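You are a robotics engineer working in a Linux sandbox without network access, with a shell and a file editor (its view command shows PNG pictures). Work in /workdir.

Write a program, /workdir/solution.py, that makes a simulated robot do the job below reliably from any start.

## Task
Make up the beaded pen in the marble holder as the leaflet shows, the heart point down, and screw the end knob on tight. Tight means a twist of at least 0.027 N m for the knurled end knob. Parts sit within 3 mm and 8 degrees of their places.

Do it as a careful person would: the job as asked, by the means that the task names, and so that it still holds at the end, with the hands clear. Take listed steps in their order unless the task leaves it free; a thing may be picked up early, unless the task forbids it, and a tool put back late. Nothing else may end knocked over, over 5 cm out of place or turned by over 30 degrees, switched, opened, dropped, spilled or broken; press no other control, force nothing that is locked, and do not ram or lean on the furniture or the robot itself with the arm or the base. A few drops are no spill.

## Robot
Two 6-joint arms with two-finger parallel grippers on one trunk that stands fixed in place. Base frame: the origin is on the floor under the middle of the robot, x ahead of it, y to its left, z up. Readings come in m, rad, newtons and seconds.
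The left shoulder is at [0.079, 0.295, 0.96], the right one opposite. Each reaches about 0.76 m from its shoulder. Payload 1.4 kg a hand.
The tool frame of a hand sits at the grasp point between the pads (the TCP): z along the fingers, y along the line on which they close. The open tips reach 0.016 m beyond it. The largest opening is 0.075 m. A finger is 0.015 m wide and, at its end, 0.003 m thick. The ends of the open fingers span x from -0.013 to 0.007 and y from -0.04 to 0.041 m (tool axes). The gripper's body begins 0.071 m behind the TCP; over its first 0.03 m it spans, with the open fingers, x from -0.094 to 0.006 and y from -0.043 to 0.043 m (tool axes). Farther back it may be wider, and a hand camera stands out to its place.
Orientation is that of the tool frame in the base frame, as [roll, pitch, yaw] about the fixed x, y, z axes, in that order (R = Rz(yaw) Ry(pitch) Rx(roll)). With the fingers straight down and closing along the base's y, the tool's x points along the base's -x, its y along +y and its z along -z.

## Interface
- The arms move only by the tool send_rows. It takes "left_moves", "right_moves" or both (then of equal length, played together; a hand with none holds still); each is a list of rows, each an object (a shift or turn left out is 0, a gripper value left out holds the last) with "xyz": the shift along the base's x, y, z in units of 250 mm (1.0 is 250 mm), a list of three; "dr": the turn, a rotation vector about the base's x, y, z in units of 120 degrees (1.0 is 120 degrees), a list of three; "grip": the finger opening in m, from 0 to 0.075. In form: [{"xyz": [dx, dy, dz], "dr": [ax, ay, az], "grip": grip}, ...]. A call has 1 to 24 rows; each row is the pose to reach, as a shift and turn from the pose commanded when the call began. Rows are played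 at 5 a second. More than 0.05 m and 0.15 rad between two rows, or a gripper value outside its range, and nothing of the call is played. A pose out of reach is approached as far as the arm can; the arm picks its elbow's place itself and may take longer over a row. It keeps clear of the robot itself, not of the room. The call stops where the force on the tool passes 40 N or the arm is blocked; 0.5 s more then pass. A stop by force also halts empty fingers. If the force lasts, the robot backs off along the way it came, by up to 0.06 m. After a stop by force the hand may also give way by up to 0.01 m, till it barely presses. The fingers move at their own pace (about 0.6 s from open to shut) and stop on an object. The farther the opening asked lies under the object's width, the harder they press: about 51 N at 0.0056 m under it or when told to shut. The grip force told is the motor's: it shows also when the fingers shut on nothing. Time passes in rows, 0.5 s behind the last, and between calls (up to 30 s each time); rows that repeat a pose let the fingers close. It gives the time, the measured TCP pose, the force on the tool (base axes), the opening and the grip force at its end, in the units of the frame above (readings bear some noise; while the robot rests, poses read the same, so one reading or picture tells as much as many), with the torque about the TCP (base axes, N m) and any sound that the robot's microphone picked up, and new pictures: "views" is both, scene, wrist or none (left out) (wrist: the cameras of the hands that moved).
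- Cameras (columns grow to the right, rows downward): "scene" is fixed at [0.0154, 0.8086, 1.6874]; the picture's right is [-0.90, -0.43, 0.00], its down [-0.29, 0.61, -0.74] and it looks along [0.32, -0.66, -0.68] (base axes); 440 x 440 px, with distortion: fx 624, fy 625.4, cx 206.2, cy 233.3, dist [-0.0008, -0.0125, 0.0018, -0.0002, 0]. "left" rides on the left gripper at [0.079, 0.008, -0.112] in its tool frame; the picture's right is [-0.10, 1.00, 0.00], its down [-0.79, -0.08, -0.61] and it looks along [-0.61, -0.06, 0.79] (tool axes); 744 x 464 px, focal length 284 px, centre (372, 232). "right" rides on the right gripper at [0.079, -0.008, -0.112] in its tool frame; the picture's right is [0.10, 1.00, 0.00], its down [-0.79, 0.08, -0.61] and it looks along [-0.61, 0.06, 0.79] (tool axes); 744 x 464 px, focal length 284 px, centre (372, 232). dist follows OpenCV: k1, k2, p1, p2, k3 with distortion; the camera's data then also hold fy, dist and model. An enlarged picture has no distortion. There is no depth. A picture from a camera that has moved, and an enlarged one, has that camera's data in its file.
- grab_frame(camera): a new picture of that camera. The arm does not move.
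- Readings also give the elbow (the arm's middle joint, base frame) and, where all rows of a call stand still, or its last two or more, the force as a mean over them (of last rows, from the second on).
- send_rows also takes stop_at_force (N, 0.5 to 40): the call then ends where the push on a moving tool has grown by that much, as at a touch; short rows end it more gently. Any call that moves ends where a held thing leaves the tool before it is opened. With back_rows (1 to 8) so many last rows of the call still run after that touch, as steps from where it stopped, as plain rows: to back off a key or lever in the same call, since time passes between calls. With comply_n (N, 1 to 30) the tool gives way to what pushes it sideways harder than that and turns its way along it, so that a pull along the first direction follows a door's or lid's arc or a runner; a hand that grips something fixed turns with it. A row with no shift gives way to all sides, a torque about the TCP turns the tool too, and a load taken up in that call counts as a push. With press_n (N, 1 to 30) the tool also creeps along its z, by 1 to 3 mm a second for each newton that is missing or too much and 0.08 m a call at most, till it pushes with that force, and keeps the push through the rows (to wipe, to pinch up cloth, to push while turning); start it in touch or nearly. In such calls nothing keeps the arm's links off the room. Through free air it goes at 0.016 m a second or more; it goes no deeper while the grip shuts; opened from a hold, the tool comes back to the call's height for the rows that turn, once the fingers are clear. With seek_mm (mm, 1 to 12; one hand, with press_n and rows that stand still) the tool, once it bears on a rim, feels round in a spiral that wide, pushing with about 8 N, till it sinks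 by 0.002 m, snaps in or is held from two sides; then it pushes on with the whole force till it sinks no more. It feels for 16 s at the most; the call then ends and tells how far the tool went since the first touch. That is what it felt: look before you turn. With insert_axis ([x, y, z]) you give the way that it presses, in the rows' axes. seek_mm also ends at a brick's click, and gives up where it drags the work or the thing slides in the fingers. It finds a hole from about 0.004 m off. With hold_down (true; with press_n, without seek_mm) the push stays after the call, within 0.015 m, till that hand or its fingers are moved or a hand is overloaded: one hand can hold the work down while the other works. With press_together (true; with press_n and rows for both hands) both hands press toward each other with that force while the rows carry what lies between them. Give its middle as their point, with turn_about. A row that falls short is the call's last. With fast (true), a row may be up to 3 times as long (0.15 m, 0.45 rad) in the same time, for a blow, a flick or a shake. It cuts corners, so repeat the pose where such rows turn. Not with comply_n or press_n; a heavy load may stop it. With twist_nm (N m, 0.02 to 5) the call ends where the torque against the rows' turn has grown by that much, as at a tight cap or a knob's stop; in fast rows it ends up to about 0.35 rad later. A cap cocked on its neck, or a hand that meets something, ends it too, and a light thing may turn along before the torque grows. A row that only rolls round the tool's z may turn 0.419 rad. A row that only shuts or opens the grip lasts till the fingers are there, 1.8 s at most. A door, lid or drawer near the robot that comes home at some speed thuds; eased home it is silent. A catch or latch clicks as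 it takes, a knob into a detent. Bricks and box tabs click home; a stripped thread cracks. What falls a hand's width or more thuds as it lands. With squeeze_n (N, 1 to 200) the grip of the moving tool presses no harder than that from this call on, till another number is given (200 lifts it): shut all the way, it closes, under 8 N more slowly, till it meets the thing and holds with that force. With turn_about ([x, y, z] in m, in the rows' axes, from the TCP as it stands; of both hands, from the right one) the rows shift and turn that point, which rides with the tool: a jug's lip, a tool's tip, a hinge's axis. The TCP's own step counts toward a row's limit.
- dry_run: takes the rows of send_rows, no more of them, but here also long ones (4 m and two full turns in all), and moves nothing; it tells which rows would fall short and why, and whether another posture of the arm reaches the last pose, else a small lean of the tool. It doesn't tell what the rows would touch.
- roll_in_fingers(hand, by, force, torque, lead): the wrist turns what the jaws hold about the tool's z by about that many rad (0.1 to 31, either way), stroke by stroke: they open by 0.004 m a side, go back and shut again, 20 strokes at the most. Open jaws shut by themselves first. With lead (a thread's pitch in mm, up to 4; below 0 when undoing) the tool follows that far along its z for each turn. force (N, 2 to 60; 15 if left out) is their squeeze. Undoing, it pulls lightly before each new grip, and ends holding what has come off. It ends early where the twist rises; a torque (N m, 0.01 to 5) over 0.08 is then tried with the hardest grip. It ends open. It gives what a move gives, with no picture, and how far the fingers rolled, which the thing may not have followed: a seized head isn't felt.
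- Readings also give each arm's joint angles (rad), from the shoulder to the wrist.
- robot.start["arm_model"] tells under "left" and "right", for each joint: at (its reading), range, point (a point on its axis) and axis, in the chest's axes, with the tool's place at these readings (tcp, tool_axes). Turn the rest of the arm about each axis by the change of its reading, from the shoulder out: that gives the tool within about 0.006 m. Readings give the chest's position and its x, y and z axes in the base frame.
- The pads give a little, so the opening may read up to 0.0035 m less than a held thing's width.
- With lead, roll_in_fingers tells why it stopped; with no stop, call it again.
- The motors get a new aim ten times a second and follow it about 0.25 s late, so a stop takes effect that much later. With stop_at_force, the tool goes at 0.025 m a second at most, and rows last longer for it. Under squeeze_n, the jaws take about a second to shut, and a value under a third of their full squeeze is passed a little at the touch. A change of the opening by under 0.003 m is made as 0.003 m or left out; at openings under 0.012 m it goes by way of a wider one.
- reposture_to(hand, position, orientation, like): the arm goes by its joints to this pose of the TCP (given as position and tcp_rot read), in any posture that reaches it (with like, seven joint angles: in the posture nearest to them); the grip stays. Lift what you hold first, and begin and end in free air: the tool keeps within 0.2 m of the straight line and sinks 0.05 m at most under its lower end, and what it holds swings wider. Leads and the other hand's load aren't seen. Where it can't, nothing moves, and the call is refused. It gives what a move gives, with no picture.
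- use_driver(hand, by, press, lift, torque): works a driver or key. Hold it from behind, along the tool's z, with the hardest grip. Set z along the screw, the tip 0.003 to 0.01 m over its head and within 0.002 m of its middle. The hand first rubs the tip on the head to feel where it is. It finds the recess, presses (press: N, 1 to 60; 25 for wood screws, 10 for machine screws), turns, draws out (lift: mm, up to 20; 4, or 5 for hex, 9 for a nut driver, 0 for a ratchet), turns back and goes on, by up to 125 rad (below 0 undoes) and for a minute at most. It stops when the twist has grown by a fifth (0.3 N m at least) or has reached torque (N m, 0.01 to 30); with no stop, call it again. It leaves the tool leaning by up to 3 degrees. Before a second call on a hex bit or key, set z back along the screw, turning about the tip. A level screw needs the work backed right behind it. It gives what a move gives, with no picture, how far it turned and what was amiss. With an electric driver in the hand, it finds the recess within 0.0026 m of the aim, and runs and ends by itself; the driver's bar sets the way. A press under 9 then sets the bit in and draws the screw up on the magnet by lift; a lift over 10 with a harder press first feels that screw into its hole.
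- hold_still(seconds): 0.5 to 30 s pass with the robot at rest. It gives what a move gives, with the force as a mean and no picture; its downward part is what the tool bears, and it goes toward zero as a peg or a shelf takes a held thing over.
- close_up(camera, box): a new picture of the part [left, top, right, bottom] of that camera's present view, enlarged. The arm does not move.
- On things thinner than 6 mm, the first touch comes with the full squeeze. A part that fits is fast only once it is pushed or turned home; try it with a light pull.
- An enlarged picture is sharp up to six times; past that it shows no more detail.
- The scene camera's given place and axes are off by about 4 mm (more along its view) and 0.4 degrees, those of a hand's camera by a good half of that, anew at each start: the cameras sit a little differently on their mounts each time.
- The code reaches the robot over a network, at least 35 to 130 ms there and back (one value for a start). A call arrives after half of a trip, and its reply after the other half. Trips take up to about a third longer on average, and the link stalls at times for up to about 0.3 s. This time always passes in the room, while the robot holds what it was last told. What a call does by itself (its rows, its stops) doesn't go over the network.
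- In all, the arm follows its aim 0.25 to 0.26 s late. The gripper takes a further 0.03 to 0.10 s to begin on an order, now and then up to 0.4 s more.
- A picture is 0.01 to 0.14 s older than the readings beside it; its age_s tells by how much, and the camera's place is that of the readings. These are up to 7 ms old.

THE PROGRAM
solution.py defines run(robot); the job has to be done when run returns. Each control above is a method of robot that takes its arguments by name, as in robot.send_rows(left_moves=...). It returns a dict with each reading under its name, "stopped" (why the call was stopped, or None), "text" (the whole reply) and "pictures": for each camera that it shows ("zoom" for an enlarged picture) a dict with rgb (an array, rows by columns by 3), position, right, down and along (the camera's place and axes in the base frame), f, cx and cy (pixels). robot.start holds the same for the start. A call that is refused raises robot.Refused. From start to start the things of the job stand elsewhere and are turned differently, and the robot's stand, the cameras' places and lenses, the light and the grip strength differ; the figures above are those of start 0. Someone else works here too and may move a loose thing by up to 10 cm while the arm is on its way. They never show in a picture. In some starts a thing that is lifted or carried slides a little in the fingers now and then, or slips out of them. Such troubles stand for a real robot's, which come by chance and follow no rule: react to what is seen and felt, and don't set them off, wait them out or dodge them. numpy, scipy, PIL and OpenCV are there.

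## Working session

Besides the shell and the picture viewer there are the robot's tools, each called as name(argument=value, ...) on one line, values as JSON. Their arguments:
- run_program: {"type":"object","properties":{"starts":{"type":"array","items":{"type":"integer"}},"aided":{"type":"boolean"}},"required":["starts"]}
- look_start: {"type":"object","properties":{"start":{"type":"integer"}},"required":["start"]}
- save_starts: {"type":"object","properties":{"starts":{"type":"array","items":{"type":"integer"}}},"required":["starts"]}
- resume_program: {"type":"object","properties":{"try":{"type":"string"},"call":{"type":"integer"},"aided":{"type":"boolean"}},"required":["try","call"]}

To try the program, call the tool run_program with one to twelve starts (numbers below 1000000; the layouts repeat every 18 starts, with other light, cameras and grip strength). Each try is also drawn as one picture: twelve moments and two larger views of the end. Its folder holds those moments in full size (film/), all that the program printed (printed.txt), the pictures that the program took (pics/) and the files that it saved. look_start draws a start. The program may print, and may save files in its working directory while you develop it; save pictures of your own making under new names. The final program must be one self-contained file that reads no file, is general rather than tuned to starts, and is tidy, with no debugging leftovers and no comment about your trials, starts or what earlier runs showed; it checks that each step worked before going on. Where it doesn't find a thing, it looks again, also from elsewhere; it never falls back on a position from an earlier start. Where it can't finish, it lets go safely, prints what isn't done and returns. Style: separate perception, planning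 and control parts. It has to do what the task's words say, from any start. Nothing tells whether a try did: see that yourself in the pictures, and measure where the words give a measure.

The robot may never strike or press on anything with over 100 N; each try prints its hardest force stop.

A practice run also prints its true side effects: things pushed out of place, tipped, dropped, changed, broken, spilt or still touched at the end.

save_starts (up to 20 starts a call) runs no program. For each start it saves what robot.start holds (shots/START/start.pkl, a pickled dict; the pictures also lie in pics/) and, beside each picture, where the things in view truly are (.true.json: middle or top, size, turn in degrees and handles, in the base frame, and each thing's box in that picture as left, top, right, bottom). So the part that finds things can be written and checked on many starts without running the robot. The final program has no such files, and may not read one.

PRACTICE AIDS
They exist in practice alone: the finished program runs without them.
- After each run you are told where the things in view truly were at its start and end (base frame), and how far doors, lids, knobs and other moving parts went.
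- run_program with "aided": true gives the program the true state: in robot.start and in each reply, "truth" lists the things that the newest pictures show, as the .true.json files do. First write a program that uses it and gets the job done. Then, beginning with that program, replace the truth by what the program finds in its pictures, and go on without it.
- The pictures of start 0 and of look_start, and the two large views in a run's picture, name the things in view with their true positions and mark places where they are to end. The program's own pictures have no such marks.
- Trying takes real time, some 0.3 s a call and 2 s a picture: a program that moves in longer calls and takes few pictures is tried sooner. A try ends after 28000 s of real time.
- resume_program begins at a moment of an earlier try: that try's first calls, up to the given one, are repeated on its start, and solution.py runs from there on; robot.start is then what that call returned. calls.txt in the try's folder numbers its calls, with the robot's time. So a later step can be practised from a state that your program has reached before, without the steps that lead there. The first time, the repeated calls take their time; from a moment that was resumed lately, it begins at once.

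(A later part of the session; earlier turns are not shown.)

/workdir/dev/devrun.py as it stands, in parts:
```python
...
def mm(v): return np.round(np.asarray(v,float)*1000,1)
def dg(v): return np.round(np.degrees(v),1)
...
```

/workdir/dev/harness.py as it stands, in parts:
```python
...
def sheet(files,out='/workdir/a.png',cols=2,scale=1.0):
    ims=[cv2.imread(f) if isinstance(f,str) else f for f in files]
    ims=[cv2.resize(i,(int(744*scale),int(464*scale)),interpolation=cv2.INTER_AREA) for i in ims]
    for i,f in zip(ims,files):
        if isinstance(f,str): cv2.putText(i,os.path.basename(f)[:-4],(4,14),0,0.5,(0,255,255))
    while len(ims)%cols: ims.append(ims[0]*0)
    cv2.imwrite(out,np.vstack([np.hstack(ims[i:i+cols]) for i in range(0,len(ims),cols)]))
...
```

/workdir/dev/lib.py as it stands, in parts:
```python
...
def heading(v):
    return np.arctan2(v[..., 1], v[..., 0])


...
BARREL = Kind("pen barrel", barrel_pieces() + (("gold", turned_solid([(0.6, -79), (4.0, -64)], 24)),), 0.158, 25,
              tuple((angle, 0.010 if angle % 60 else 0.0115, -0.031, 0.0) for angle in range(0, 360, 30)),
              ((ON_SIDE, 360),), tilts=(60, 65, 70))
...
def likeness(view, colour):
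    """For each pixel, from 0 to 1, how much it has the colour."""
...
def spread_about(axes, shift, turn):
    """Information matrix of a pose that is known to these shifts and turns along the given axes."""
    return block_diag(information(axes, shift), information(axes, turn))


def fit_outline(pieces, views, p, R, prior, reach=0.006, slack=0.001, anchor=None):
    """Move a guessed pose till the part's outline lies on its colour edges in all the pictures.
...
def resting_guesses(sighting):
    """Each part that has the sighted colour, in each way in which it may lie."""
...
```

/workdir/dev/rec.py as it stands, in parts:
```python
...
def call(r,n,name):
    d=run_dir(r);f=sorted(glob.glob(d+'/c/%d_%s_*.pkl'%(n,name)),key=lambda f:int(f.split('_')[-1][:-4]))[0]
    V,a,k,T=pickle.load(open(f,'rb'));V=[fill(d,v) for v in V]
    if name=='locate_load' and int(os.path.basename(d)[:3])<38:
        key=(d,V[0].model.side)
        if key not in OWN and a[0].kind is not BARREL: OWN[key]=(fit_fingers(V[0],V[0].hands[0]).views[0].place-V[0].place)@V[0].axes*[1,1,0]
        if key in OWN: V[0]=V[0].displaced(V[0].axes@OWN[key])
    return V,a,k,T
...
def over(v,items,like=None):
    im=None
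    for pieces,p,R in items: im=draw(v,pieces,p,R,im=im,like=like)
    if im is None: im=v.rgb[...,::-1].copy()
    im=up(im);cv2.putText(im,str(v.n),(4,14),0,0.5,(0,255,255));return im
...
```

View /workdir/runs/047_start110/film.png

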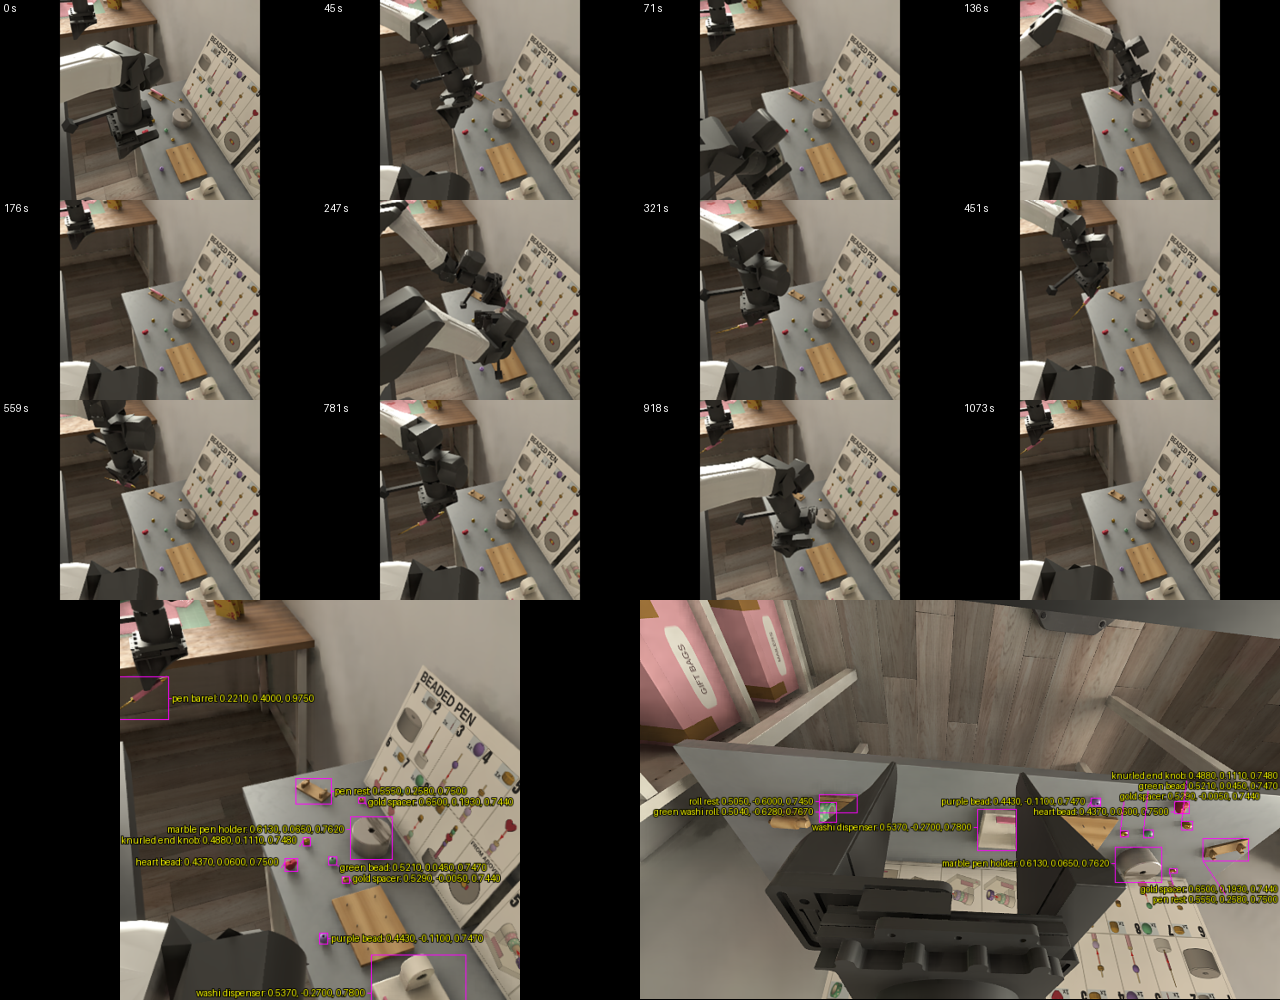

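```bash
cd /workdir; export OMP_NUM_THREADS=1; cat > dev/q10.py <<'E'
from rec import *
import lib
def scores(r,n):
    V,a,k,T=call(r,n,'identify');out=[]
    for guess,ys in resting_guesses(a[0]):
        fit=fit_outline(guess.kind.pieces,V,guess.p,guess.R,spread_about(np.eye(3),0.006,[0.015,0.015,ys]),reach=0.010,slack=0.0005)
        out.append((fit,guess))
    return V,out,T
if __name__=='__main__':
    V,out,T=scores('47.110',75)
    for f,g in out: print(mm(f.p),dg(heading(f.R[:,2])),np.round(f.supports,2))
    b=[max(out[i:i+5],key=lambda o:o[0].support)[0] for i in (0,5)]
    ims=[over(v,[(BARREL.pieces,f.p,f.R)]) for f in b for v in f.views]+[up(cv2.cvtColor((likeness(V[0],c)*255).astype(np.uint8),cv2.COLOR_GRAY2BGR)) for c in ('pink','gold')]
    sheet(ims,scale=0.8,cols=2)
E
cd dev; python3 q10.py
```

```text
[532.8 285.2 752.3] 118.7 [0.7 0.6]
[532.4 285.1 752.3] 119.2 [0.7 0.7]
[531.9 285.  752.5] 119.8 [0.7 0.8]
[531.7 284.9 752.6] 120.3 [0.7 0.8]
[531.4 284.4 752.3] 121.3 [0.5 0.7]
[561.1 233.8 752.5] -60.9 [0.7 0.6]
[561.3 233.7 752.4] -60.6 [0.8 0.7]
[561.7 233.7 752. ] -59.7 [0.9 0.7]
[561.7 233.9 752.1] -59.6 [0.8 0.6]
[561.8 233.9 752.1] -59.4 [0.8 0.6]
```

View /workdir/a.png

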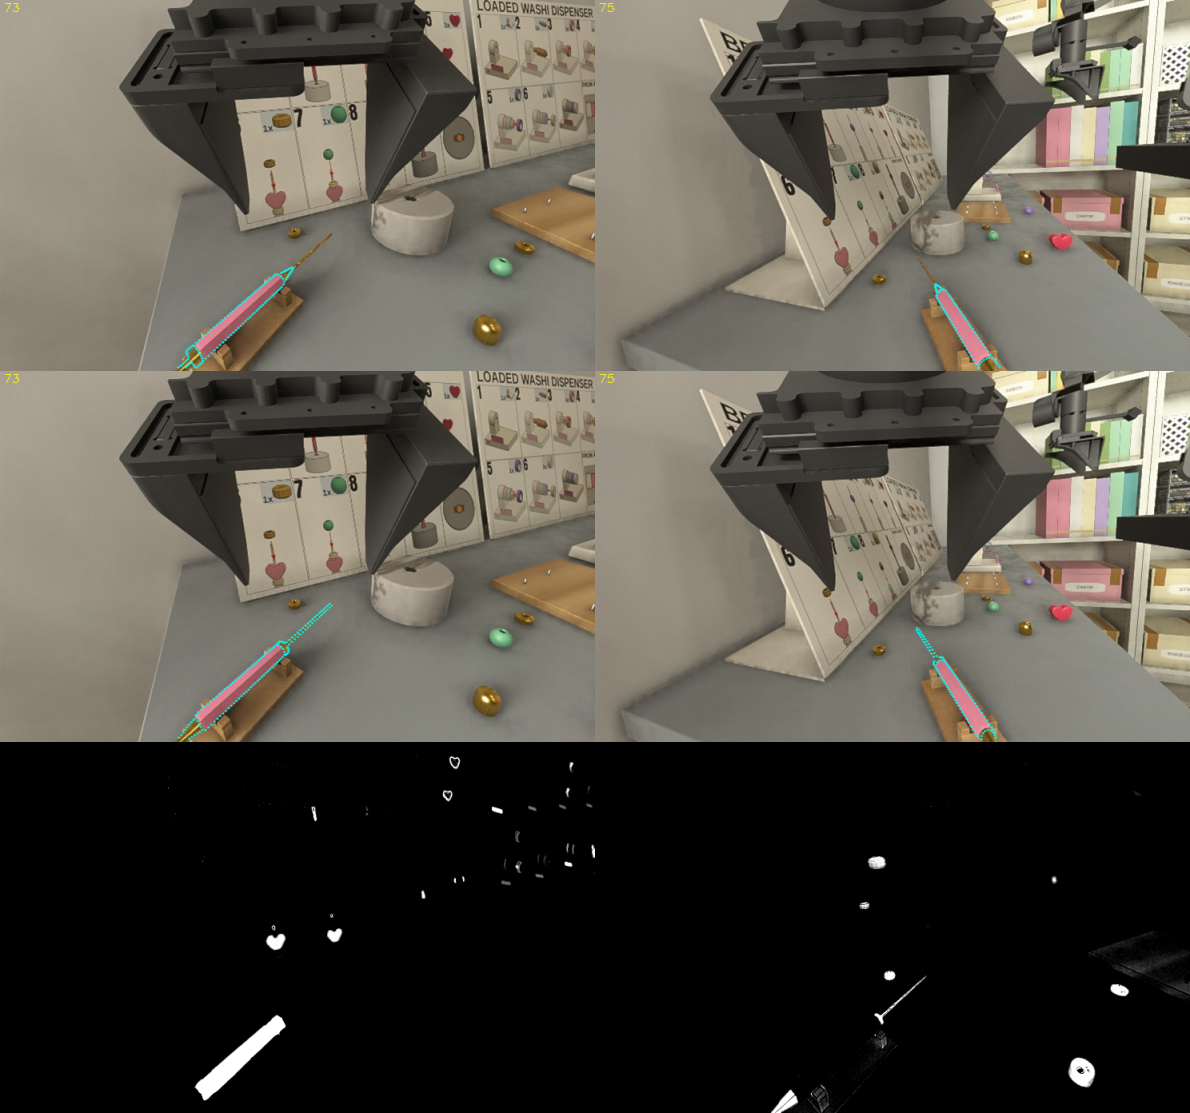

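```bash
cd /workdir; grep -B9 -A2 "SETBACK" runs/047_start112/log.txt | cut -c1-200; echo; grep -B5 -A6 "SETBACK" runs/047_start114/log.txt | cut -c1-200; echo; for k in 106 115 117; do tail -14 runs/047_start$k/log.txt | grep "pen \[\|stroke" | cut -c1-170; echo; done
```

```text
[305]  load [304, 305] off [ 1.2 0. 15.7] gold spacer [417. 160.4 919.8] ax[-0.2 -1.1] yaw80 T-off [ 9.  1.4 -2.2] yaw 116 tilt 1 F0.97 [0.93, 1] 2 [ 0.9 -2.6 -0. ]
[305]  pen [302, 303] pen barrel [417.4 159.8 825.4] ax[ 0.2 -0.1] yaw0 T-off [ 8.4 1.8 -1.6] yaw 0 tilt 1 [0.9, 0.85]
[305]  => across, along [ 1. 11.4]
[305]  landing miss 1.1 wrist [-2.9 5.1]
[310]  load [309, 310] off [ 1.3 0. 15.7] gold spacer [417.5 161.1 920.3] ax[-0.6 -1.4] yaw80 T-off [ 8.5 2.1 -1.7] yaw 116 tilt 1 F0.99 [0.96, 1] 2 [ 0.6 -2.3 0. ]
[310]  pen [307, 308] pen barrel [417. 160.3 825.4] ax[ 0.2 -0.1] yaw0 T-off [ 8.  2.3 -1.6] yaw 0 tilt 1 [0.9, 0.68]
[310]  => across, along [ 1.1 11.9]
[310]  landing miss 0.4 wrist [0.3 2.2]
[311]  dip 19.9 went 21.9 [-0.9 40.1 1. -3.1 -0.9 0.5]
[315] SETBACK the gold spacer does not show between the fingers
[350] scene table 739.0 holder [416. 160. 783.] pen True walls 2 blocks 11 [('gre', 512, 6, 741), ('hea', 452, -342, 761), ('hea', 450, -308, 761), ('end', 558, 4, 741), ('end', 160, -100, 751)]
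[355]  pen [352, 355] pen barrel [417. 159. 822.8] ax[-0.8 -0.3] yaw0 T-off [ 8.  1. -4.2] yaw 0 tilt 1 [0.71, 0.82]

[308] ---- step 5 real 434s cpu 69s
[315] identify [313, 315] green bead [378. 86. 747.] -> green bead [377.7 87.2 746. ] ax[0. 0.] yaw0 T-off [-8.3 3.2 -1. ] yaw 104 tilt 0 [1, 1]
[315] PICK green bead l yaw -30 tilt 25 lean 0 hold 25 w16 o28 gz12 c0.10
[319]  relocate [313, 315, 319] [ 0.3 0.4 -0.9] green bead [378.  87.6 745.1] ax[0. 0.] yaw0 T-off [-8.  3.6 -1.9] yaw 104 tilt 0 [1, 1, 1]
[327]  pinch 11.5 9.2 at [376.1 89.2 754.2]
[327] SETBACK the fingers have not got the green bead properly
[362] scene table 735.0 holder [498. 100. 779.] pen True walls 2 blocks 11 [('gre', 380, 90, 747), ('hea', 438, -238, 757), ('hea', 438, -216, 757), ('end', 406, 40, 742)]
[367]  pen [364, 367] pen barrel [497.5 98.5 823.5] ax[ 1.5 -1. ] yaw0 T-off [-7.5 2.5 -3.5] yaw -63 tilt 2 [0.41, 0.54]
[367] ---- step 5 real 492s cpu 77s
[373] identify [370, 373] green bead [380. 90. 747.] -> green bead [380.6 90.1 744. ] ax[0. 0.] yaw0 T-off [-7.4 4.1 -3. ] yaw 103 tilt 0 [1, 1]
[373] PICK green bead l yaw -59 tilt 25 lean 0 hold 25 w16 o28 gz12 c0.16
[377]  relocate [370, 373, 377] [-0.6 -0.2 0.6] green bead [380.  89.9 744.6] ax[-0. 0.] yaw0 T-off [-8.  3.9 -2.4] yaw 103 tilt 0 [1, 1, 1]

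[687]  pen [684, 687] pen barrel [543.7 94.6 819.8] ax[ 0.6 -0.1] yaw0 T-off [-0.3 0.6 -7.2] yaw -34 tilt 1 [0.95, 0.63]
[692]  stroke 22 {'twist_nm': 0.04} True yaw -2.2 [('marbl', 90, 0.762), ('pen b', -35, 0.827), ('knurl', 73, 0.91)]
[697]  pen [694, 697] pen barrel [543.8 92.8 819.9] ax[ 0.9 -0. ] yaw0 T-off [-0.2 -0.2 -7.1] yaw -35 tilt 0 [0.96, 0.79]
[704]  stroke 9 {} False yaw 26.7 [('marbl', 90, 0.762), ('pen b', -34, 0.827), ('knurl', 74, 0.91)]
[710]  pen [707, 710] pen barrel [544.  92.5 819.8] ax[ 0.7 -0.3] yaw0 T-off [ 0. -0.5 -7.2] yaw -34 tilt 1 [0.94, 0.78]

[660]  stroke 16 {'twist_nm': 0.03} True yaw 76.6 [('marbl', -70, 0.762), ('pen b', -75, 0.827), ('knurl', -77, 0.91)]
[666]  stroke 16 {'twist_nm': 0.03} True yaw 71.8 [('marbl', -70, 0.762), ('pen b', -75, 0.827), ('knurl', -78, 0.91)]
[671]  pen [668, 671] pen barrel [557.6 -23.2 821.3] ax[ 0.5 -0.6] yaw0 T-off [11.6 1.8 -5.7] yaw -75 tilt 0 [0.74, 0.75]
[679]  stroke 22 {'twist_nm': 0.04} True yaw 70.8 [('marbl', -72, 0.762), ('pen b', -75, 0.827), ('knurl', -78, 0.91)]
[684]  pen [681, 684] pen barrel [557.3 -24. 821.3] ax[-0.1 -0.7] yaw0 T-off [12.3 2. -5.7] yaw -75 tilt 1 [0.72, 0.81]

[672]  pen [669, 672] pen barrel [506.  70.7 820.3] ax[0.8 0.6] yaw0 T-off [-3.  4.7 -6.7] yaw -44 tilt 0 [0.95, 0.81]
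[679]  stroke 22 {'twist_nm': 0.04} True yaw 15.1 [('marbl', 141, 0.762), ('pen b', -45, 0.827), ('knurl', 174, 0.91)]
[684]  pen [681, 684] pen barrel [506.4 70.7 820.5] ax[0.7 0.6] yaw0 T-off [-2.6 4.7 -6.5] yaw -45 tilt 0 [0.94, 0.81]
[692]  stroke 9 {} False yaw 22.5 [('marbl', 141, 0.762), ('pen b', -44, 0.827), ('knurl', 175, 0.91)]
[698]  pen [695, 698] pen barrel [505.9 70.6 820.4] ax[0.7 0.4] yaw0 T-off [-2.1 4.6 -6.6] yaw -44 tilt 0 [0.93, 0.81]
```

```bash
cd /workdir; ls; wc -l src/*.py; cat build.sh; cat src/60_job.py
```

```text
a.png
b.png
build.sh
c.png
cache
d.png
dev
pics
runs
scenes0.png
scenes1.png
shots
solution.py
src
src_032
src_046
src_old
start0
tab.py
    24 src/00_head.py
   154 src/10_geometry.py
   131 src/15_shapes.py
   162 src/17_obstacles.py
   201 src/20_calib.py
   207 src/30_fit.py
   299 src/32_survey.py
   182 src/35_locate.py
   220 src/40_plan.py
   289 src/45_grasp.py
   225 src/50_control.py
   122 src/55_crew.py
    93 src/57_screw.py
   364 src/60_job.py
  2673 total
#!/bin/bash
cd /workdir
python3 - "$@" <<'P'
import glob,sys
parts=[open(f).read().strip('\n') for f in sorted(glob.glob('src/*.py'))]
open('dev/lib.py','w').write('\n\n\n'.join(parts)+'\n')
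P
# =============================================================================
# The job
# =============================================================================

ORDER = (BARREL,) + BEADS + (KNOB,)
MOST_SETBACKS = 14
PINCH = 0.003       # by which the fingers close on a round bead, which is soft
TOUCH = 0.004       # by which the fingertips are aimed below the table, to be sure to get down round a low part


class Job:
    """The leaflet's steps. After any setback the table is mapped anew and the work goes on from what is seen."""

    def __init__(self, robot):
        self.crew = Crew(robot)
        self.screwing = Screwing(self.crew)
        self.placed = 0             # so many parts of ORDER are seen to be in place
        self.unconfirmed = False    # the next one has been let go, and may be in place too
        self.tight = False
        self.attempts = 0           # to deliver the part in hand
        self.views = {}             # the pictures by which each loose part was identified

    @property
    def scene(self):
        return self.crew.scene

    @property
    def beads_on(self):
        return int(np.clip(self.placed - 1, 0, len(BEADS)))

    @property
    def mishaps(self):
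        """What a step may raise; the last two come of pictures to which nothing can be fitted."""
        return Setback, self.crew.arms[0].robot.Refused, ValueError, cv2.error

    def run(self):
        for _ in range(MOST_SETBACKS):
            try:
                self.crew.withdraw()
                self.take_stock()
                while self.placed < len(ORDER):
                    self.deliver(self.fetch(ORDER[self.placed]))
                self.tighten()
                self.crew.withdraw()
                print("The pen is made up and its knob is tight.")
                return
            except self.mishaps as setback:
                print("Setback:", setback)
                for arm in self.crew.arms:
                    arm.planner.shunned.append(arm.joints)
        self.give_up()

    def give_up(self):
        steps = [self.crew.withdraw] + [functools.partial(self.put_down, arm) for arm in self.crew.arms if arm.load]
        for step in steps + [self.crew.withdraw]:
            try:
                step()
            except self.mishaps as setback:
                print("Setback:", setback)
        missing = [f"the {kind.name} is not in place" for kind in ORDER[self.placed:]]
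        missing += ["the knob is not tight"] * (not self.tight)
        print("Not done:", "; ".join(missing) or "the hands are not clear")

    # ---- Knowing where things are

    def take_stock(self):
        """Map the table, and find the socket or the pen exactly."""
        self.crew.survey(with_pen=self.placed > 0 or self.unconfirmed)
        scene = self.scene
        if scene.pen:
            views = self.crew.inspect([scene.pen.at(-0.03), scene.pen.at(ROD_TOP + KNOB.height)], 0.015, scene.pen)
            self.read_pen(views, slack=0.0005)
            return
        scene.holder, scene.socket_yaw = locate_socket(self.crew.inspect(scene.holder, 0.02), scene.holder, fewest=2)
        self.placed, self.unconfirmed = 0, False
        scene.soundings.append(scene.holder - HOLDER_HEIGHT * UP)
        self.clear_holder()

    def read_pen(self, views, slack):
        """Locate the pen, and count the part that was last let go if it shows in its place."""
        scene, kind = self.scene, ORDER[min(self.placed, len(ORDER) - 1)]
        scene.pen, views = locate_pen(views, scene.pen, self.beads_on, slack=slack)
        scene.holder = scene.pen.at(MOUTH_LEVEL)
        if self.unconfirmed:
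            seat = seat_of(kind, self.beads_on)
            height = seat if kind is BARREL else height_on_pen(views, scene.pen, kind, seat)
            self.unconfirmed = False
            if height is None or abs(height - seat) > 0.004:
                return False
            self.placed += 1
        return True

    def examine(self, sighting):
        """Look closely at a sighting, and put what is found there in its place."""
        scene = self.scene
        points = [sighting.at(-0.1), sighting.at(0.1)] if sighting.kind is BARREL else sighting.p
        views = self.crew.inspect(points, 0.022)
        part = identify(views, sighting)
        scene.parts.remove(sighting)
        if part is None or any(other.identified and norm(other.p - part.p) < 0.008 for other in scene.parts):
            return
        scene.parts = [other for other in scene.parts if other.identified
                       or part.block.aside(other.p) > 0.004 and not other.kind is part.kind is BARREL] + [part]
        self.views[part] = views
        if part.kind is not BARREL and not scene.support(part):
            scene.soundings.append(np.r_[part.p[:2], part.foot])

    def find(self, kind):
        while True:
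            for part in self.scene.parts:
                if part.identified and part.kind is kind:
                    return part
            sightings = [part for part in self.scene.parts if not part.identified and part.kind.colour == kind.colour]
            if not sightings:
                raise Setback(f"the {kind.name} is not to be seen")
            self.examine(sightings[0])

    # ---- Taking parts up and setting them down

    def clear_holder(self):
        """Move those parts away from the holder that could hardly be taken once the pen stands in it."""
        def near_holder():
            return [part for part in self.scene.parts
                    if part.kind is not BARREL and norm((part.p - self.scene.holder)[:2]) < 0.11]

        if any(arm.load for arm in self.crew.arms):
            return
        while sightings := [part for part in near_holder() if not part.identified]:
            self.examine(sightings[0])
        for part in near_holder():
            way = plan_clearing(self.crew.planners, self.scene, part)
            if way:
                self.put_down(self.pick(way[0], part), way[1])

    def fetch(self, kind):
        """Get a part into one hand in such a way that it can go to its place. Returns that arm."""
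        for arm in self.crew.arms:
            if arm.load and arm.load.kind is kind and self.attempts < 2:
                return arm
            if arm.load:
                self.put_down(arm)
        for detours in range(4):
            part = self.find(kind)
            grasp, spot = FetchPlan(self.crew.planners, self.scene, self.beads_on).best(part, may_detour=not detours)
            arm = self.pick(grasp, part)
            if spot is None:
                return arm
            self.put_down(arm, spot)
        raise Setback(f"the {kind.name} cannot be held in a useful way")

    def pick(self, grasp, part):
        arm, kind = self.crew.arms[self.crew.planners.index(grasp.planner)], part.kind
        self.crew.park(arm.partner)
        arm.open(grasp.opening)
        p, R = grasp.tool_pose(part)
        self.crew.travel(arm, p + STANDOFF * UP, R)
        arm.settle(p + 0.022 * UP, R, tolerance=0.002)
        view = arm.zoom(part.points, 0.012)
        found = relocate(self.views[part] + [view], part)
        if found is None and sight_gap(part.p, view.place - part.p, self.scene.obstacles(without=self.scene.parts)) < 0:
            found = part
        if found is None or norm(found.p - part.p) > 0.010:
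            raise Setback(f"the {kind.name} is not where it lay")
        p, R = grasp.tool_pose(found)
        arm.settle(p + 0.012 * UP, R, tolerance=0.001)
        on_table = kind is not BARREL and (p + fingertips(grasp.opening) @ R.T)[:, 2].min() < found.foot + 0.002
        arm.move(p - TOUCH * on_table * UP, R, step=0.004, free=False)
        if not on_table:
            arm.settle(p, R, tolerance=0.0012, tries=2)
        if kind.is_ball:
            arm.pinch(grasp.load.width - PINCH)
        else:
            arm.shut(kind.squeeze)
        self.scene.parts.remove(part)
        arm.load, self.attempts = grasp.load_at(found, arm.pose[0], arm.opening), 0
        arm.shift(STANDOFF * UP, step=0.01, free=False)
        return arm

    def put_down(self, arm, pose=None):
        """Set the load down on the table at this tool pose, or at any free spot."""
        self.crew.park(arm.partner)
        if pose is None:
            ways = plan_put_downs(arm.planner, self.scene, arm.load, arm.partner.planner.parked_obstacle)
            if not ways:
                raise Setback(f"there is no room to set the {arm.load.kind.name} down")
            pose = ways[0][1]
        p, R = pose
        self.crew.travel(arm, p + STANDOFF * UP, R)
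        arm.settle(p + 0.01 * UP, R, tolerance=0.001)
        p = p + (self.scene.table_at(p) - 0.001 - arm.load.part(p, R).foot) * UP
        arm.move(p, R, step=0.003, free=False)
        part = arm.load.part(*arm.pose)
        self.scene.parts.append(part.as_sighting())
        arm.open(arm.load.width + 0.010)
        arm.shift(STANDOFF * UP, step=0.01, free=False)

    # ---- Putting parts on

    def deliver(self, worker):
        """Bring the worker's load to its place, let go, and see that it is there."""
        kind, self.attempts = worker.load.kind, self.attempts + 1
        self.crew.park(worker.partner)
        cost, turn = plan_delivery(worker.planner, self.scene, worker.load, self.beads_on,
                                   worker.partner.planner.parked_obstacle)
        if np.isinf(cost):
            raise Setback(f"the {kind.name} cannot be brought to its place as it is held")
        target, travel = target_of(self.scene, kind, self.beads_on)
        self.crew.travel(worker, *self.pose_over(worker, turn, FIRST_HOVER))
        self.post_watcher(worker, target, self.pose_over(worker, spin(-FIRST_TURN * (kind is KNOB)) @ turn, -travel))
        if kind is BARREL:
            self.insert_barrel(worker, turn)
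        elif kind is KNOB:
            self.start_knob(worker, turn)
        else:
            self.thread_bead(worker, turn)
        self.let_go(worker)
        self.scene.pen = self.scene.pen or standing_pen(self.scene.holder)
        if not self.read_pen(self.watch(worker), slack=[0.0001, 0.002]):
            self.unconfirmed = True
            raise Setback(f"the {kind.name} does not show on the pen")
        self.crew.rise(worker)

    def let_go(self, worker):
        self.unconfirmed = True
        worker.open(worker.load.width + 0.02)
        worker.shift(0.025 * UP, step=0.008, free=False)

    def post_watcher(self, worker, target, lowest):
        """Find a place from which the idle hand's camera makes out both the load and its target."""
        reason = "it cannot get near"
        for _ in self.crew.watch_posts(worker, target, lowest):
            try:
                self.measure(worker)
                return
            except Setback as setback:
                reason = setback
        raise Setback(f"the {worker.partner.side} camera has no view of the work: {reason}")

    def pose_over(self, worker, turn, gap):
        return pose_over(self.scene, worker.load, self.beads_on, turn, gap)

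    def watch(self, worker):
        """Pictures of the work by the working hand and by the watching one."""
        pen = self.scene.pen
        points = [pen.at(-0.005), pen.at(ROD_TOP + 0.005)] if pen else [self.scene.holder]
        if worker.load:
            points.append(worker.load.part(*worker.pose).at(COLLAR_TOP))
        return [arm.zoom(points, 0.012) for arm in (worker, worker.partner)]

    def measure(self, worker):
        """Locate the load and its target. Returns where the load's lower end is from the target, across and along."""
        scene, load, (p, R) = self.scene, worker.load, worker.pose
        whole = close = self.watch(worker)
        if load.kind is not BARREL:
            close = [arm.zoom(load.part(p, R).points, 0.014) for arm in (worker, worker.partner)]
        part, close = locate_load(close, load)
        load.offset, load.turn = (part.p - p) @ R, R.T @ part.R
        views = [view.displaced(fitted.place - view.place) for view, fitted in zip(whole, close)]
        if load.kind is BARREL:
            if part.foot > scene.holder[2] + 0.007:
                mouth = locate_socket(views, scene.holder, fewest=1)[0]
                if norm(mouth - scene.holder) > 0.010:
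                    raise Setback("the holder is not where it stood")
                scene.holder = mouth
            offset = part.at(-ROD_TOP) - scene.holder
        else:
            scene.pen = locate_pen(views, scene.pen, self.beads_on, part)[0]
            offset = (part.at(-load.kind.height / 2) - scene.pen.at(ROD_TOP)) @ scene.pen.R
        return norm(offset[:2]), offset[2]

    def insert_barrel(self, worker, turn):
        for _ in range(5):
            worker.settle(*self.pose_over(worker, turn, HOVER), tolerance=0.0012, tries=2)
            if self.measure(worker)[0] < 0.002:
                break
        else:
            raise Setback("the barrel cannot be lined up")
        for twist in np.radians([0, 8, -8, 16, -16, 24, -24]):
            worker.move(*self.pose_over(worker, spin(twist) @ turn, -INSERTION), step=0.004,
                        pivot=worker.load.offset, free=False)
            across, along = self.measure(worker)
            if along < 0.005 - INSERTION:
                return
            if across > 0.005 or along > -0.005:
                break
        raise Setback("the barrel does not go into the socket")

    def line_up(self, worker, turn):
        """Hover the load so that the shoulder alone will bring it onto the rod. Returns how far over the rod it is."""
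        load, standing, joints = worker.load, self.scene.pen, None
        for attempt in range(10):
            if joints is None:
                joints, reached = worker.model.joints_for(*self.pose_over(worker, turn, 0.0), worker.joints)
                if not reached or joints[ELBOW] < LEAST_BEND:
                    break
                worker.swing_to(worker.raised(joints, 1.7 * HOVER))
                joints = worker.raised(joints, HOVER)
            worker.swing_to(joints)
            along = self.measure(worker)[1]
            part, pen = load.part(*worker.pose), self.scene.pen
            if along < 0.003 and pen.p[2] > standing.p[2] + 0.005:
                worker.dip(pen.p[2] - standing.p[2])
                self.let_go(worker)
                raise Setback(f"the {load.kind.name} sticks on the rod")
            miss, joints = worker.landing(part.at(-load.kind.height / 2), pen.at(ROD_TOP))
            askew = angle_between(part.axis, pen.axis) > np.radians(3.5) or norm(joints - worker.joints) > 0.025
            if askew or not 0.4 * HOVER < along < 1.7 * HOVER:
                joints = None
            elif miss < 0.0008 + 0.00008 * attempt:
                return along
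        raise Setback(f"the {load.kind.name} cannot be lined up")

    def thread_bead(self, worker, turn):
        load = worker.load
        for _ in range(4):
            worker.dip(self.line_up(worker, turn) + 0.008)
            across, along = self.measure(worker)
            if across < 0.002 and along > -0.004:
                worker.dip(0.006)
                across, along = self.measure(worker)
            if across < 0.003 and along < -0.004:
                travel = target_of(self.scene, load.kind, self.beads_on)[1] - load.overhang
                worker.move(*self.pose_over(worker, turn, -travel), step=0.005, free=False)
                return
            worker.dip(along - HOVER)
        raise Setback(f"the {load.kind.name} does not go onto the rod")

    def start_knob(self, worker, turn):
        """Set the knob on the rod and give it a first turn."""
        self.screwing.turned = 0.0
        for _ in range(4):
            along, standing = self.line_up(worker, turn), self.scene.pen
            try:
                worker.dip(along + 0.004)
                if self.thread_holds(worker, standing):
                    self.scene.pen = standing
                    worker.move(*self.pose_over(worker, spin(-FIRST_TURN) @ turn, -0.001), step=0.002,
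                                pivot=worker.load.offset, free=False)
                    return
            except Setback:
                if worker.load:         # taking the knob away might draw the pen out of the holder
                    self.let_go(worker)
                raise
        raise Setback("the knob does not go onto the rod")

    def thread_holds(self, worker, standing):
        """Pull lightly at the knob, till it comes away or lifts the pen a little."""
        for lift in (0.010, 0.005, 0.005):
            worker.dip(-lift)
            if self.measure(worker)[1] > 0.003:
                return False
            if self.scene.pen.p[2] > standing.p[2] + 0.003:
                break
        return True

    def tighten(self):
        if not self.tight:
            self.placed, self.unconfirmed = len(ORDER) - 1, True        # after a setback the knob is looked for again
            self.screwing.run()
            self.placed, self.unconfirmed, self.tight = len(ORDER), False, True


def run(robot):
    Job(robot).run()
```

```bash
cd /workdir; cat src/35_locate.py
```

```text
# =============================================================================
# Perception: exact poses from enlarged pictures
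# =============================================================================

FOUND = 0.45        # share of its outline that has to show for a part to count as seen


def shade(view, point, metres):
    """The picture's brightness on a log scale, smoothed over that much at the point's distance."""
    grey = np.log(view.rgb.mean(2, dtype=np.float32) + 10)
    return cv2.GaussianBlur(grey, None, max(metres * view.f / view.depth(point), 0.5))


def find_bore(views, centre):
    """The direction of a round bead's bore, from the dark mouths that show and those that fail to."""
    k = np.arange(2500) + 0.5
    axes = level(k * 2.399963) * np.sqrt(1 - (k / len(k)) ** 2)[:, None] + (k / len(k))[:, None] * UP
    first = unit(np.cross(axes, [0.6, 0.8, 0.0]))
    angles = np.arange(10)[:, None] * np.pi / 5
    around = np.cos(angles) * first[:, None] + np.sin(angles) * np.cross(axes, first)[:, None]
    scores = np.zeros(len(axes))
    for view in views:
        toward, image = unit(view.place - centre), shade(view, centre, 0.0003)
        facing = axes @ toward
        ends = (axes * np.sign(facing)[:, None])[:, None]
        mouth = view.sample(image, view.project(centre + 0.006 * ends + 0.0011 * around)).mean(1)
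        rim = view.sample(image, view.project(centre + 0.007 * ends + 0.0033 * around))
        contrast = np.clip(np.percentile(rim, 25, axis=1) - mouth, 0, 1.2)
        scores += np.clip((np.abs(facing) - 0.2) / 0.35, 0, 1) * (contrast - 0.15)
    weights = np.maximum(scores - scores.max() + 0.1, 0) * (np.abs(axes @ axes[scores.argmax()]) > 0.97)
    return upward(np.linalg.eigh((axes.T * weights) @ axes)[1][:, -1])


def lying_along(axis):
    """A part's frame with its bore along the axis and its y level."""
    return spin(heading(axis)) @ rot([0, angle_between(axis, UP), 0])


def resting_guesses(sighting):
    """Each part that has the sighted colour, in each way in which it may lie."""
    if sighting.kind is BARREL:
        turned = [spin(end + nudge) @ sighting.R for end in (0, np.pi) for nudge in np.linspace(-0.1, 0.1, 5)]
        return [(Part(BARREL, sighting.p - PINK_MIDDLE * R[:, 2], R), 0.05) for R in turned]
    return [(Part(kind, sighting.p, spin(np.radians(yaw)) @ rot(turn)), 0.2 if period else 0.001)
            for kind in (PURPLE, GREEN, HEART, SPACER, KNOB) if kind.colour == sighting.kind.colour
            for turn, period in kind.rests for yaw in range(0, period or 1, 30)]


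def identify(views, sighting):
    """The part that enlarged pictures from different sides show at a sighted place, or None."""
    best, best_score = None, FOUND
    for guess, yaw_spread in resting_guesses(sighting):
        prior = spread_about(np.eye(3), 0.006, [0.015, 0.015, yaw_spread])
        fit = fit_outline(guess.kind.pieces, views, guess.p, guess.R, prior, reach=0.010, slack=0.0005)
        excess = max(spill(view, guess.kind.pieces, fit.p, fit.R) for view in fit.views) * (guess.kind is not BARREL)
        score = fit.support - excess + 0.03 * (guess.axis[2] > 0.99)
        if score > best_score and min(fit.supports) > 0.6 * FOUND:
            best, best_score = (guess, fit), score
    if best is None:
        return None
    guess, fit = best
    R = spin(heading((fit.R @ guess.R.T)[:, 0])) @ guess.R
    if guess.kind.is_ball:
        axis = find_bore(fit.views, fit.p)
        R = np.eye(3) if axis[2] > np.cos(np.radians(25)) else lying_along(axis)
    return Part(guess.kind, fit.p, R, True)


def relocate(views, part):
    """A resting part's pose as the last picture shows it, with the earlier ones for depth; None if it is gone."""
    turning = not part.kind.is_ball and (part.axis[2] < 0.99 or part.kind is HEART)
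    slack = [0.0007 if view.model is views[-1].model else 0.002 for view in views[:-1]] + [0.0001]
    for first, rise in ((0, 0.004), (-1, 0.0005)):      # if the pictures disagree, the last one alone has to do
        prior = spread_about(np.eye(3), [0.004, 0.004, rise], [0.002, 0.002, 0.05 if turning else 0.002])
        fit = fit_outline(part.kind.pieces, views[first:], part.p, part.R, prior, slack=slack[first:])
        if fit.supports[-1] - spill(fit.views[-1], part.kind.pieces, fit.p, fit.R) > 0.9 * FOUND:
            return replace(part, p=fit.p, R=fit.R)
    return None


def socket_in(view, guess):
    """The ray to the socket's mouth and the heading of one of its flats, or None if it does not show."""
    def shifts_within(wide, high, step):
        aside, upward = combinations_of(*(np.arange(-reach, reach + 1e-6, step) for reach in (wide, high)))
        offsets = np.outer(aside, across) + np.outer(upward, np.cross(toward, across))
        return (view.project(guess + offsets) - view.project(guess))[:, None]

    def values(points, shifts):
        return view.sample(image, view.project(guess + points.reshape(-1, 3)) + shifts)

    toward = unit(view.place - guess)
    across = unit(np.cross(UP, toward))
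    image, shifts = shade(view, guess, 0.0002), shifts_within(0.012, 0.003 + 0.011 * toward[2], 0.0005)
    disc, ring = turned_solid([(1.5, -1.5), (3.5, -1.5)], 12), turned_solid([(9, 0), (11, 0)], 12)
    darkness = np.percentile(values(ring, shifts), 35, axis=1) - values(disc, shifts).mean(1)
    if darkness.max() < 0.42:
        return None
    shifts, image = shifts[darkness.argmax()] + shifts_within(0.003, 0.002, 0.0002), np.exp(image / 2)
    yaws, scores = np.radians(np.arange(0, 60, 2)), []
    for yaw in yaws:
        out, along = (level(yaw + start + np.arange(6) * np.pi / 3)[:, None] for start in (0, np.pi / 2))
        edges = np.array([apothem * (out + np.linspace(-0.45, 0.45, 6)[:, None] * along) + z * UP
                          for apothem, z in ((0.00525, -0.00155), (0.0068, 0.0))])
        steps = values(edges + 0.0003 * out, shifts) - values(edges - 0.0003 * out, shifts)
        scores.append(np.sqrt(np.abs(steps.reshape(len(shifts), 12, -1).mean(2))).sum(1))
    k, j = np.unravel_index(np.argmax(scores), (len(yaws), len(shifts)))
    return view.ray(view.project(guess) + shifts[j, 0]), yaws[k]


def locate_socket(views, guess, fewest):
    """The socket's mouth and the heading of one of its flats. It has to show in so many of the pictures."""
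    seen = [(view.place, *found) for view in views if (found := socket_in(view, guess))]
    if len(seen) < fewest:
        raise Setback("the holder's socket does not show")
    places, rays, yaws = map(np.array, zip(*seen))
    return nearest_point(places, rays, guess), np.angle(np.exp(6j * yaws).sum()) / 6


def fit_fingers(view, hand):
    """The fit that displaces a picture so that this hand's fingers show where they are."""
    p, R, opening = hand
    return fit_outline(finger_ends(opening), [view], p, R, spread_about(R, 1e-5, 1e-3), 0.010, 0.008, p)


def mend_mount(model, views):
    """Correct a camera's place on its hand, across its line of sight, by where its own fingers show."""
    shifts = [(fit_fingers(view, view.hands[0]).views[0].place - view.place) @ view.axes for view in views]
    model.mount_place = model.mount_place + model.mount_axes[:, :2] @ np.median(shifts, 0)[:2]


def locate_load(views, load):
    """The held part, from the holding hand's picture and then the watching one's, and the pictures made to agree.

    The part may have slid along the pads, and turned about the line on which they close.
    """
    (own, watching), kind, slack = views, load.kind, 0.003
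    part, pieces = load.part(own.tcp, own.tool), kind.pieces
    fingers = fit_fingers(watching, own.hands[0])
    if fingers.support > FOUND:
        watching, slack = fingers.views[0], 0.0007
    if kind.soft:
        squash = np.eye(3) - max(0.0, 1 - own.opening / load.width) * np.outer(load.turn[1], load.turn[1])
        pieces = tuple((colour, points @ squash) for colour, points in pieces)

    def fit_turned(angle, slid):
        turn, pad = rot(angle * own.tool[:, 1]), own.tcp + PAD_DEPTHS[0] * own.tool[:, 2]
        prior = spread_about(own.tool, [slid, 0.0005, slid], 0.002 if kind.is_ball else [0.015, 20 * slid, 0.015])
        return fit_outline(pieces, [own, watching], pad + turn @ (part.p - pad), turn @ part.R, prior,
                           0.003 + 1.5 * slid, [0.0003, slack])

    fit = fit_turned(0.0, 0.002)
    if min(fit.supports) < 0.75:
        angles = np.radians([0] if kind.is_ball else np.arange(-3, 4) * (4 if kind is BARREL else 10))
        fits = [(fit, 0.0)] + [(fit_turned(angle, 0.004), 0.4 if angle else 0.15) for angle in angles]
        fit = max(fits, key=lambda tried: sum(tried[0].supports) - tried[1])[0]
    if min(fit.supports) < 0.7 * FOUND:
        raise Setback(f"the {kind.name} does not show between the fingers")
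    return replace(part, p=fit.p, R=fit.R), fit.views


def locate_pen(views, pen, count, before=None, slack=0.00005):
    """The standing pen with so many beads on, and the pictures made to agree. before is a part over the rod's end."""
    def fit_from(guess):
        pieces = pen_pieces(count) + (((None, (before.points - guess.p) @ guess.R),) if before else ())
        prior = spread_about(np.eye(3), 0.004, [0.025, 0.025, 0.002])
        return fit_outline(pieces, views, guess.p, guess.R, prior, 0.008, slack, before and before.p)

    upright = Part(BARREL, pen.at(MOUTH_LEVEL) - MOUTH_LEVEL * UP, turn_onto(pen.axis, UP) @ pen.R)
    fit = max(map(fit_from, (pen, upright)), key=lambda fit: fit.support)
    if min(fit.supports) < 0.6 * FOUND:
        raise Setback("the pen is not where it stood")
    return replace(pen, p=fit.p, R=fit.R), fit.views


def height_on_pen(views, pen, kind, expected):
    """How high in the barrel's frame a part of this kind sits on the rod, if it is near that height; else None."""
    prior = spread_about(pen.R, [0.0007, 0.0007, 0.004], [0.02, 0.02, 0.2 if kind is HEART else 0.002])
    fits = [fit_outline(kind.pieces, views, pen.at(expected), pen.R @ spin(np.radians(yaw)), prior, 0.005, 0.0003)
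            for yaw in range(0, kind.rests[0][1] or 1, 30)]
    fit = max(fits, key=lambda fit: fit.support)
    offset = (fit.p - pen.p) @ pen.R
    return offset[2] if fit.support > FOUND and norm(offset[:2]) < 0.002 else None
```

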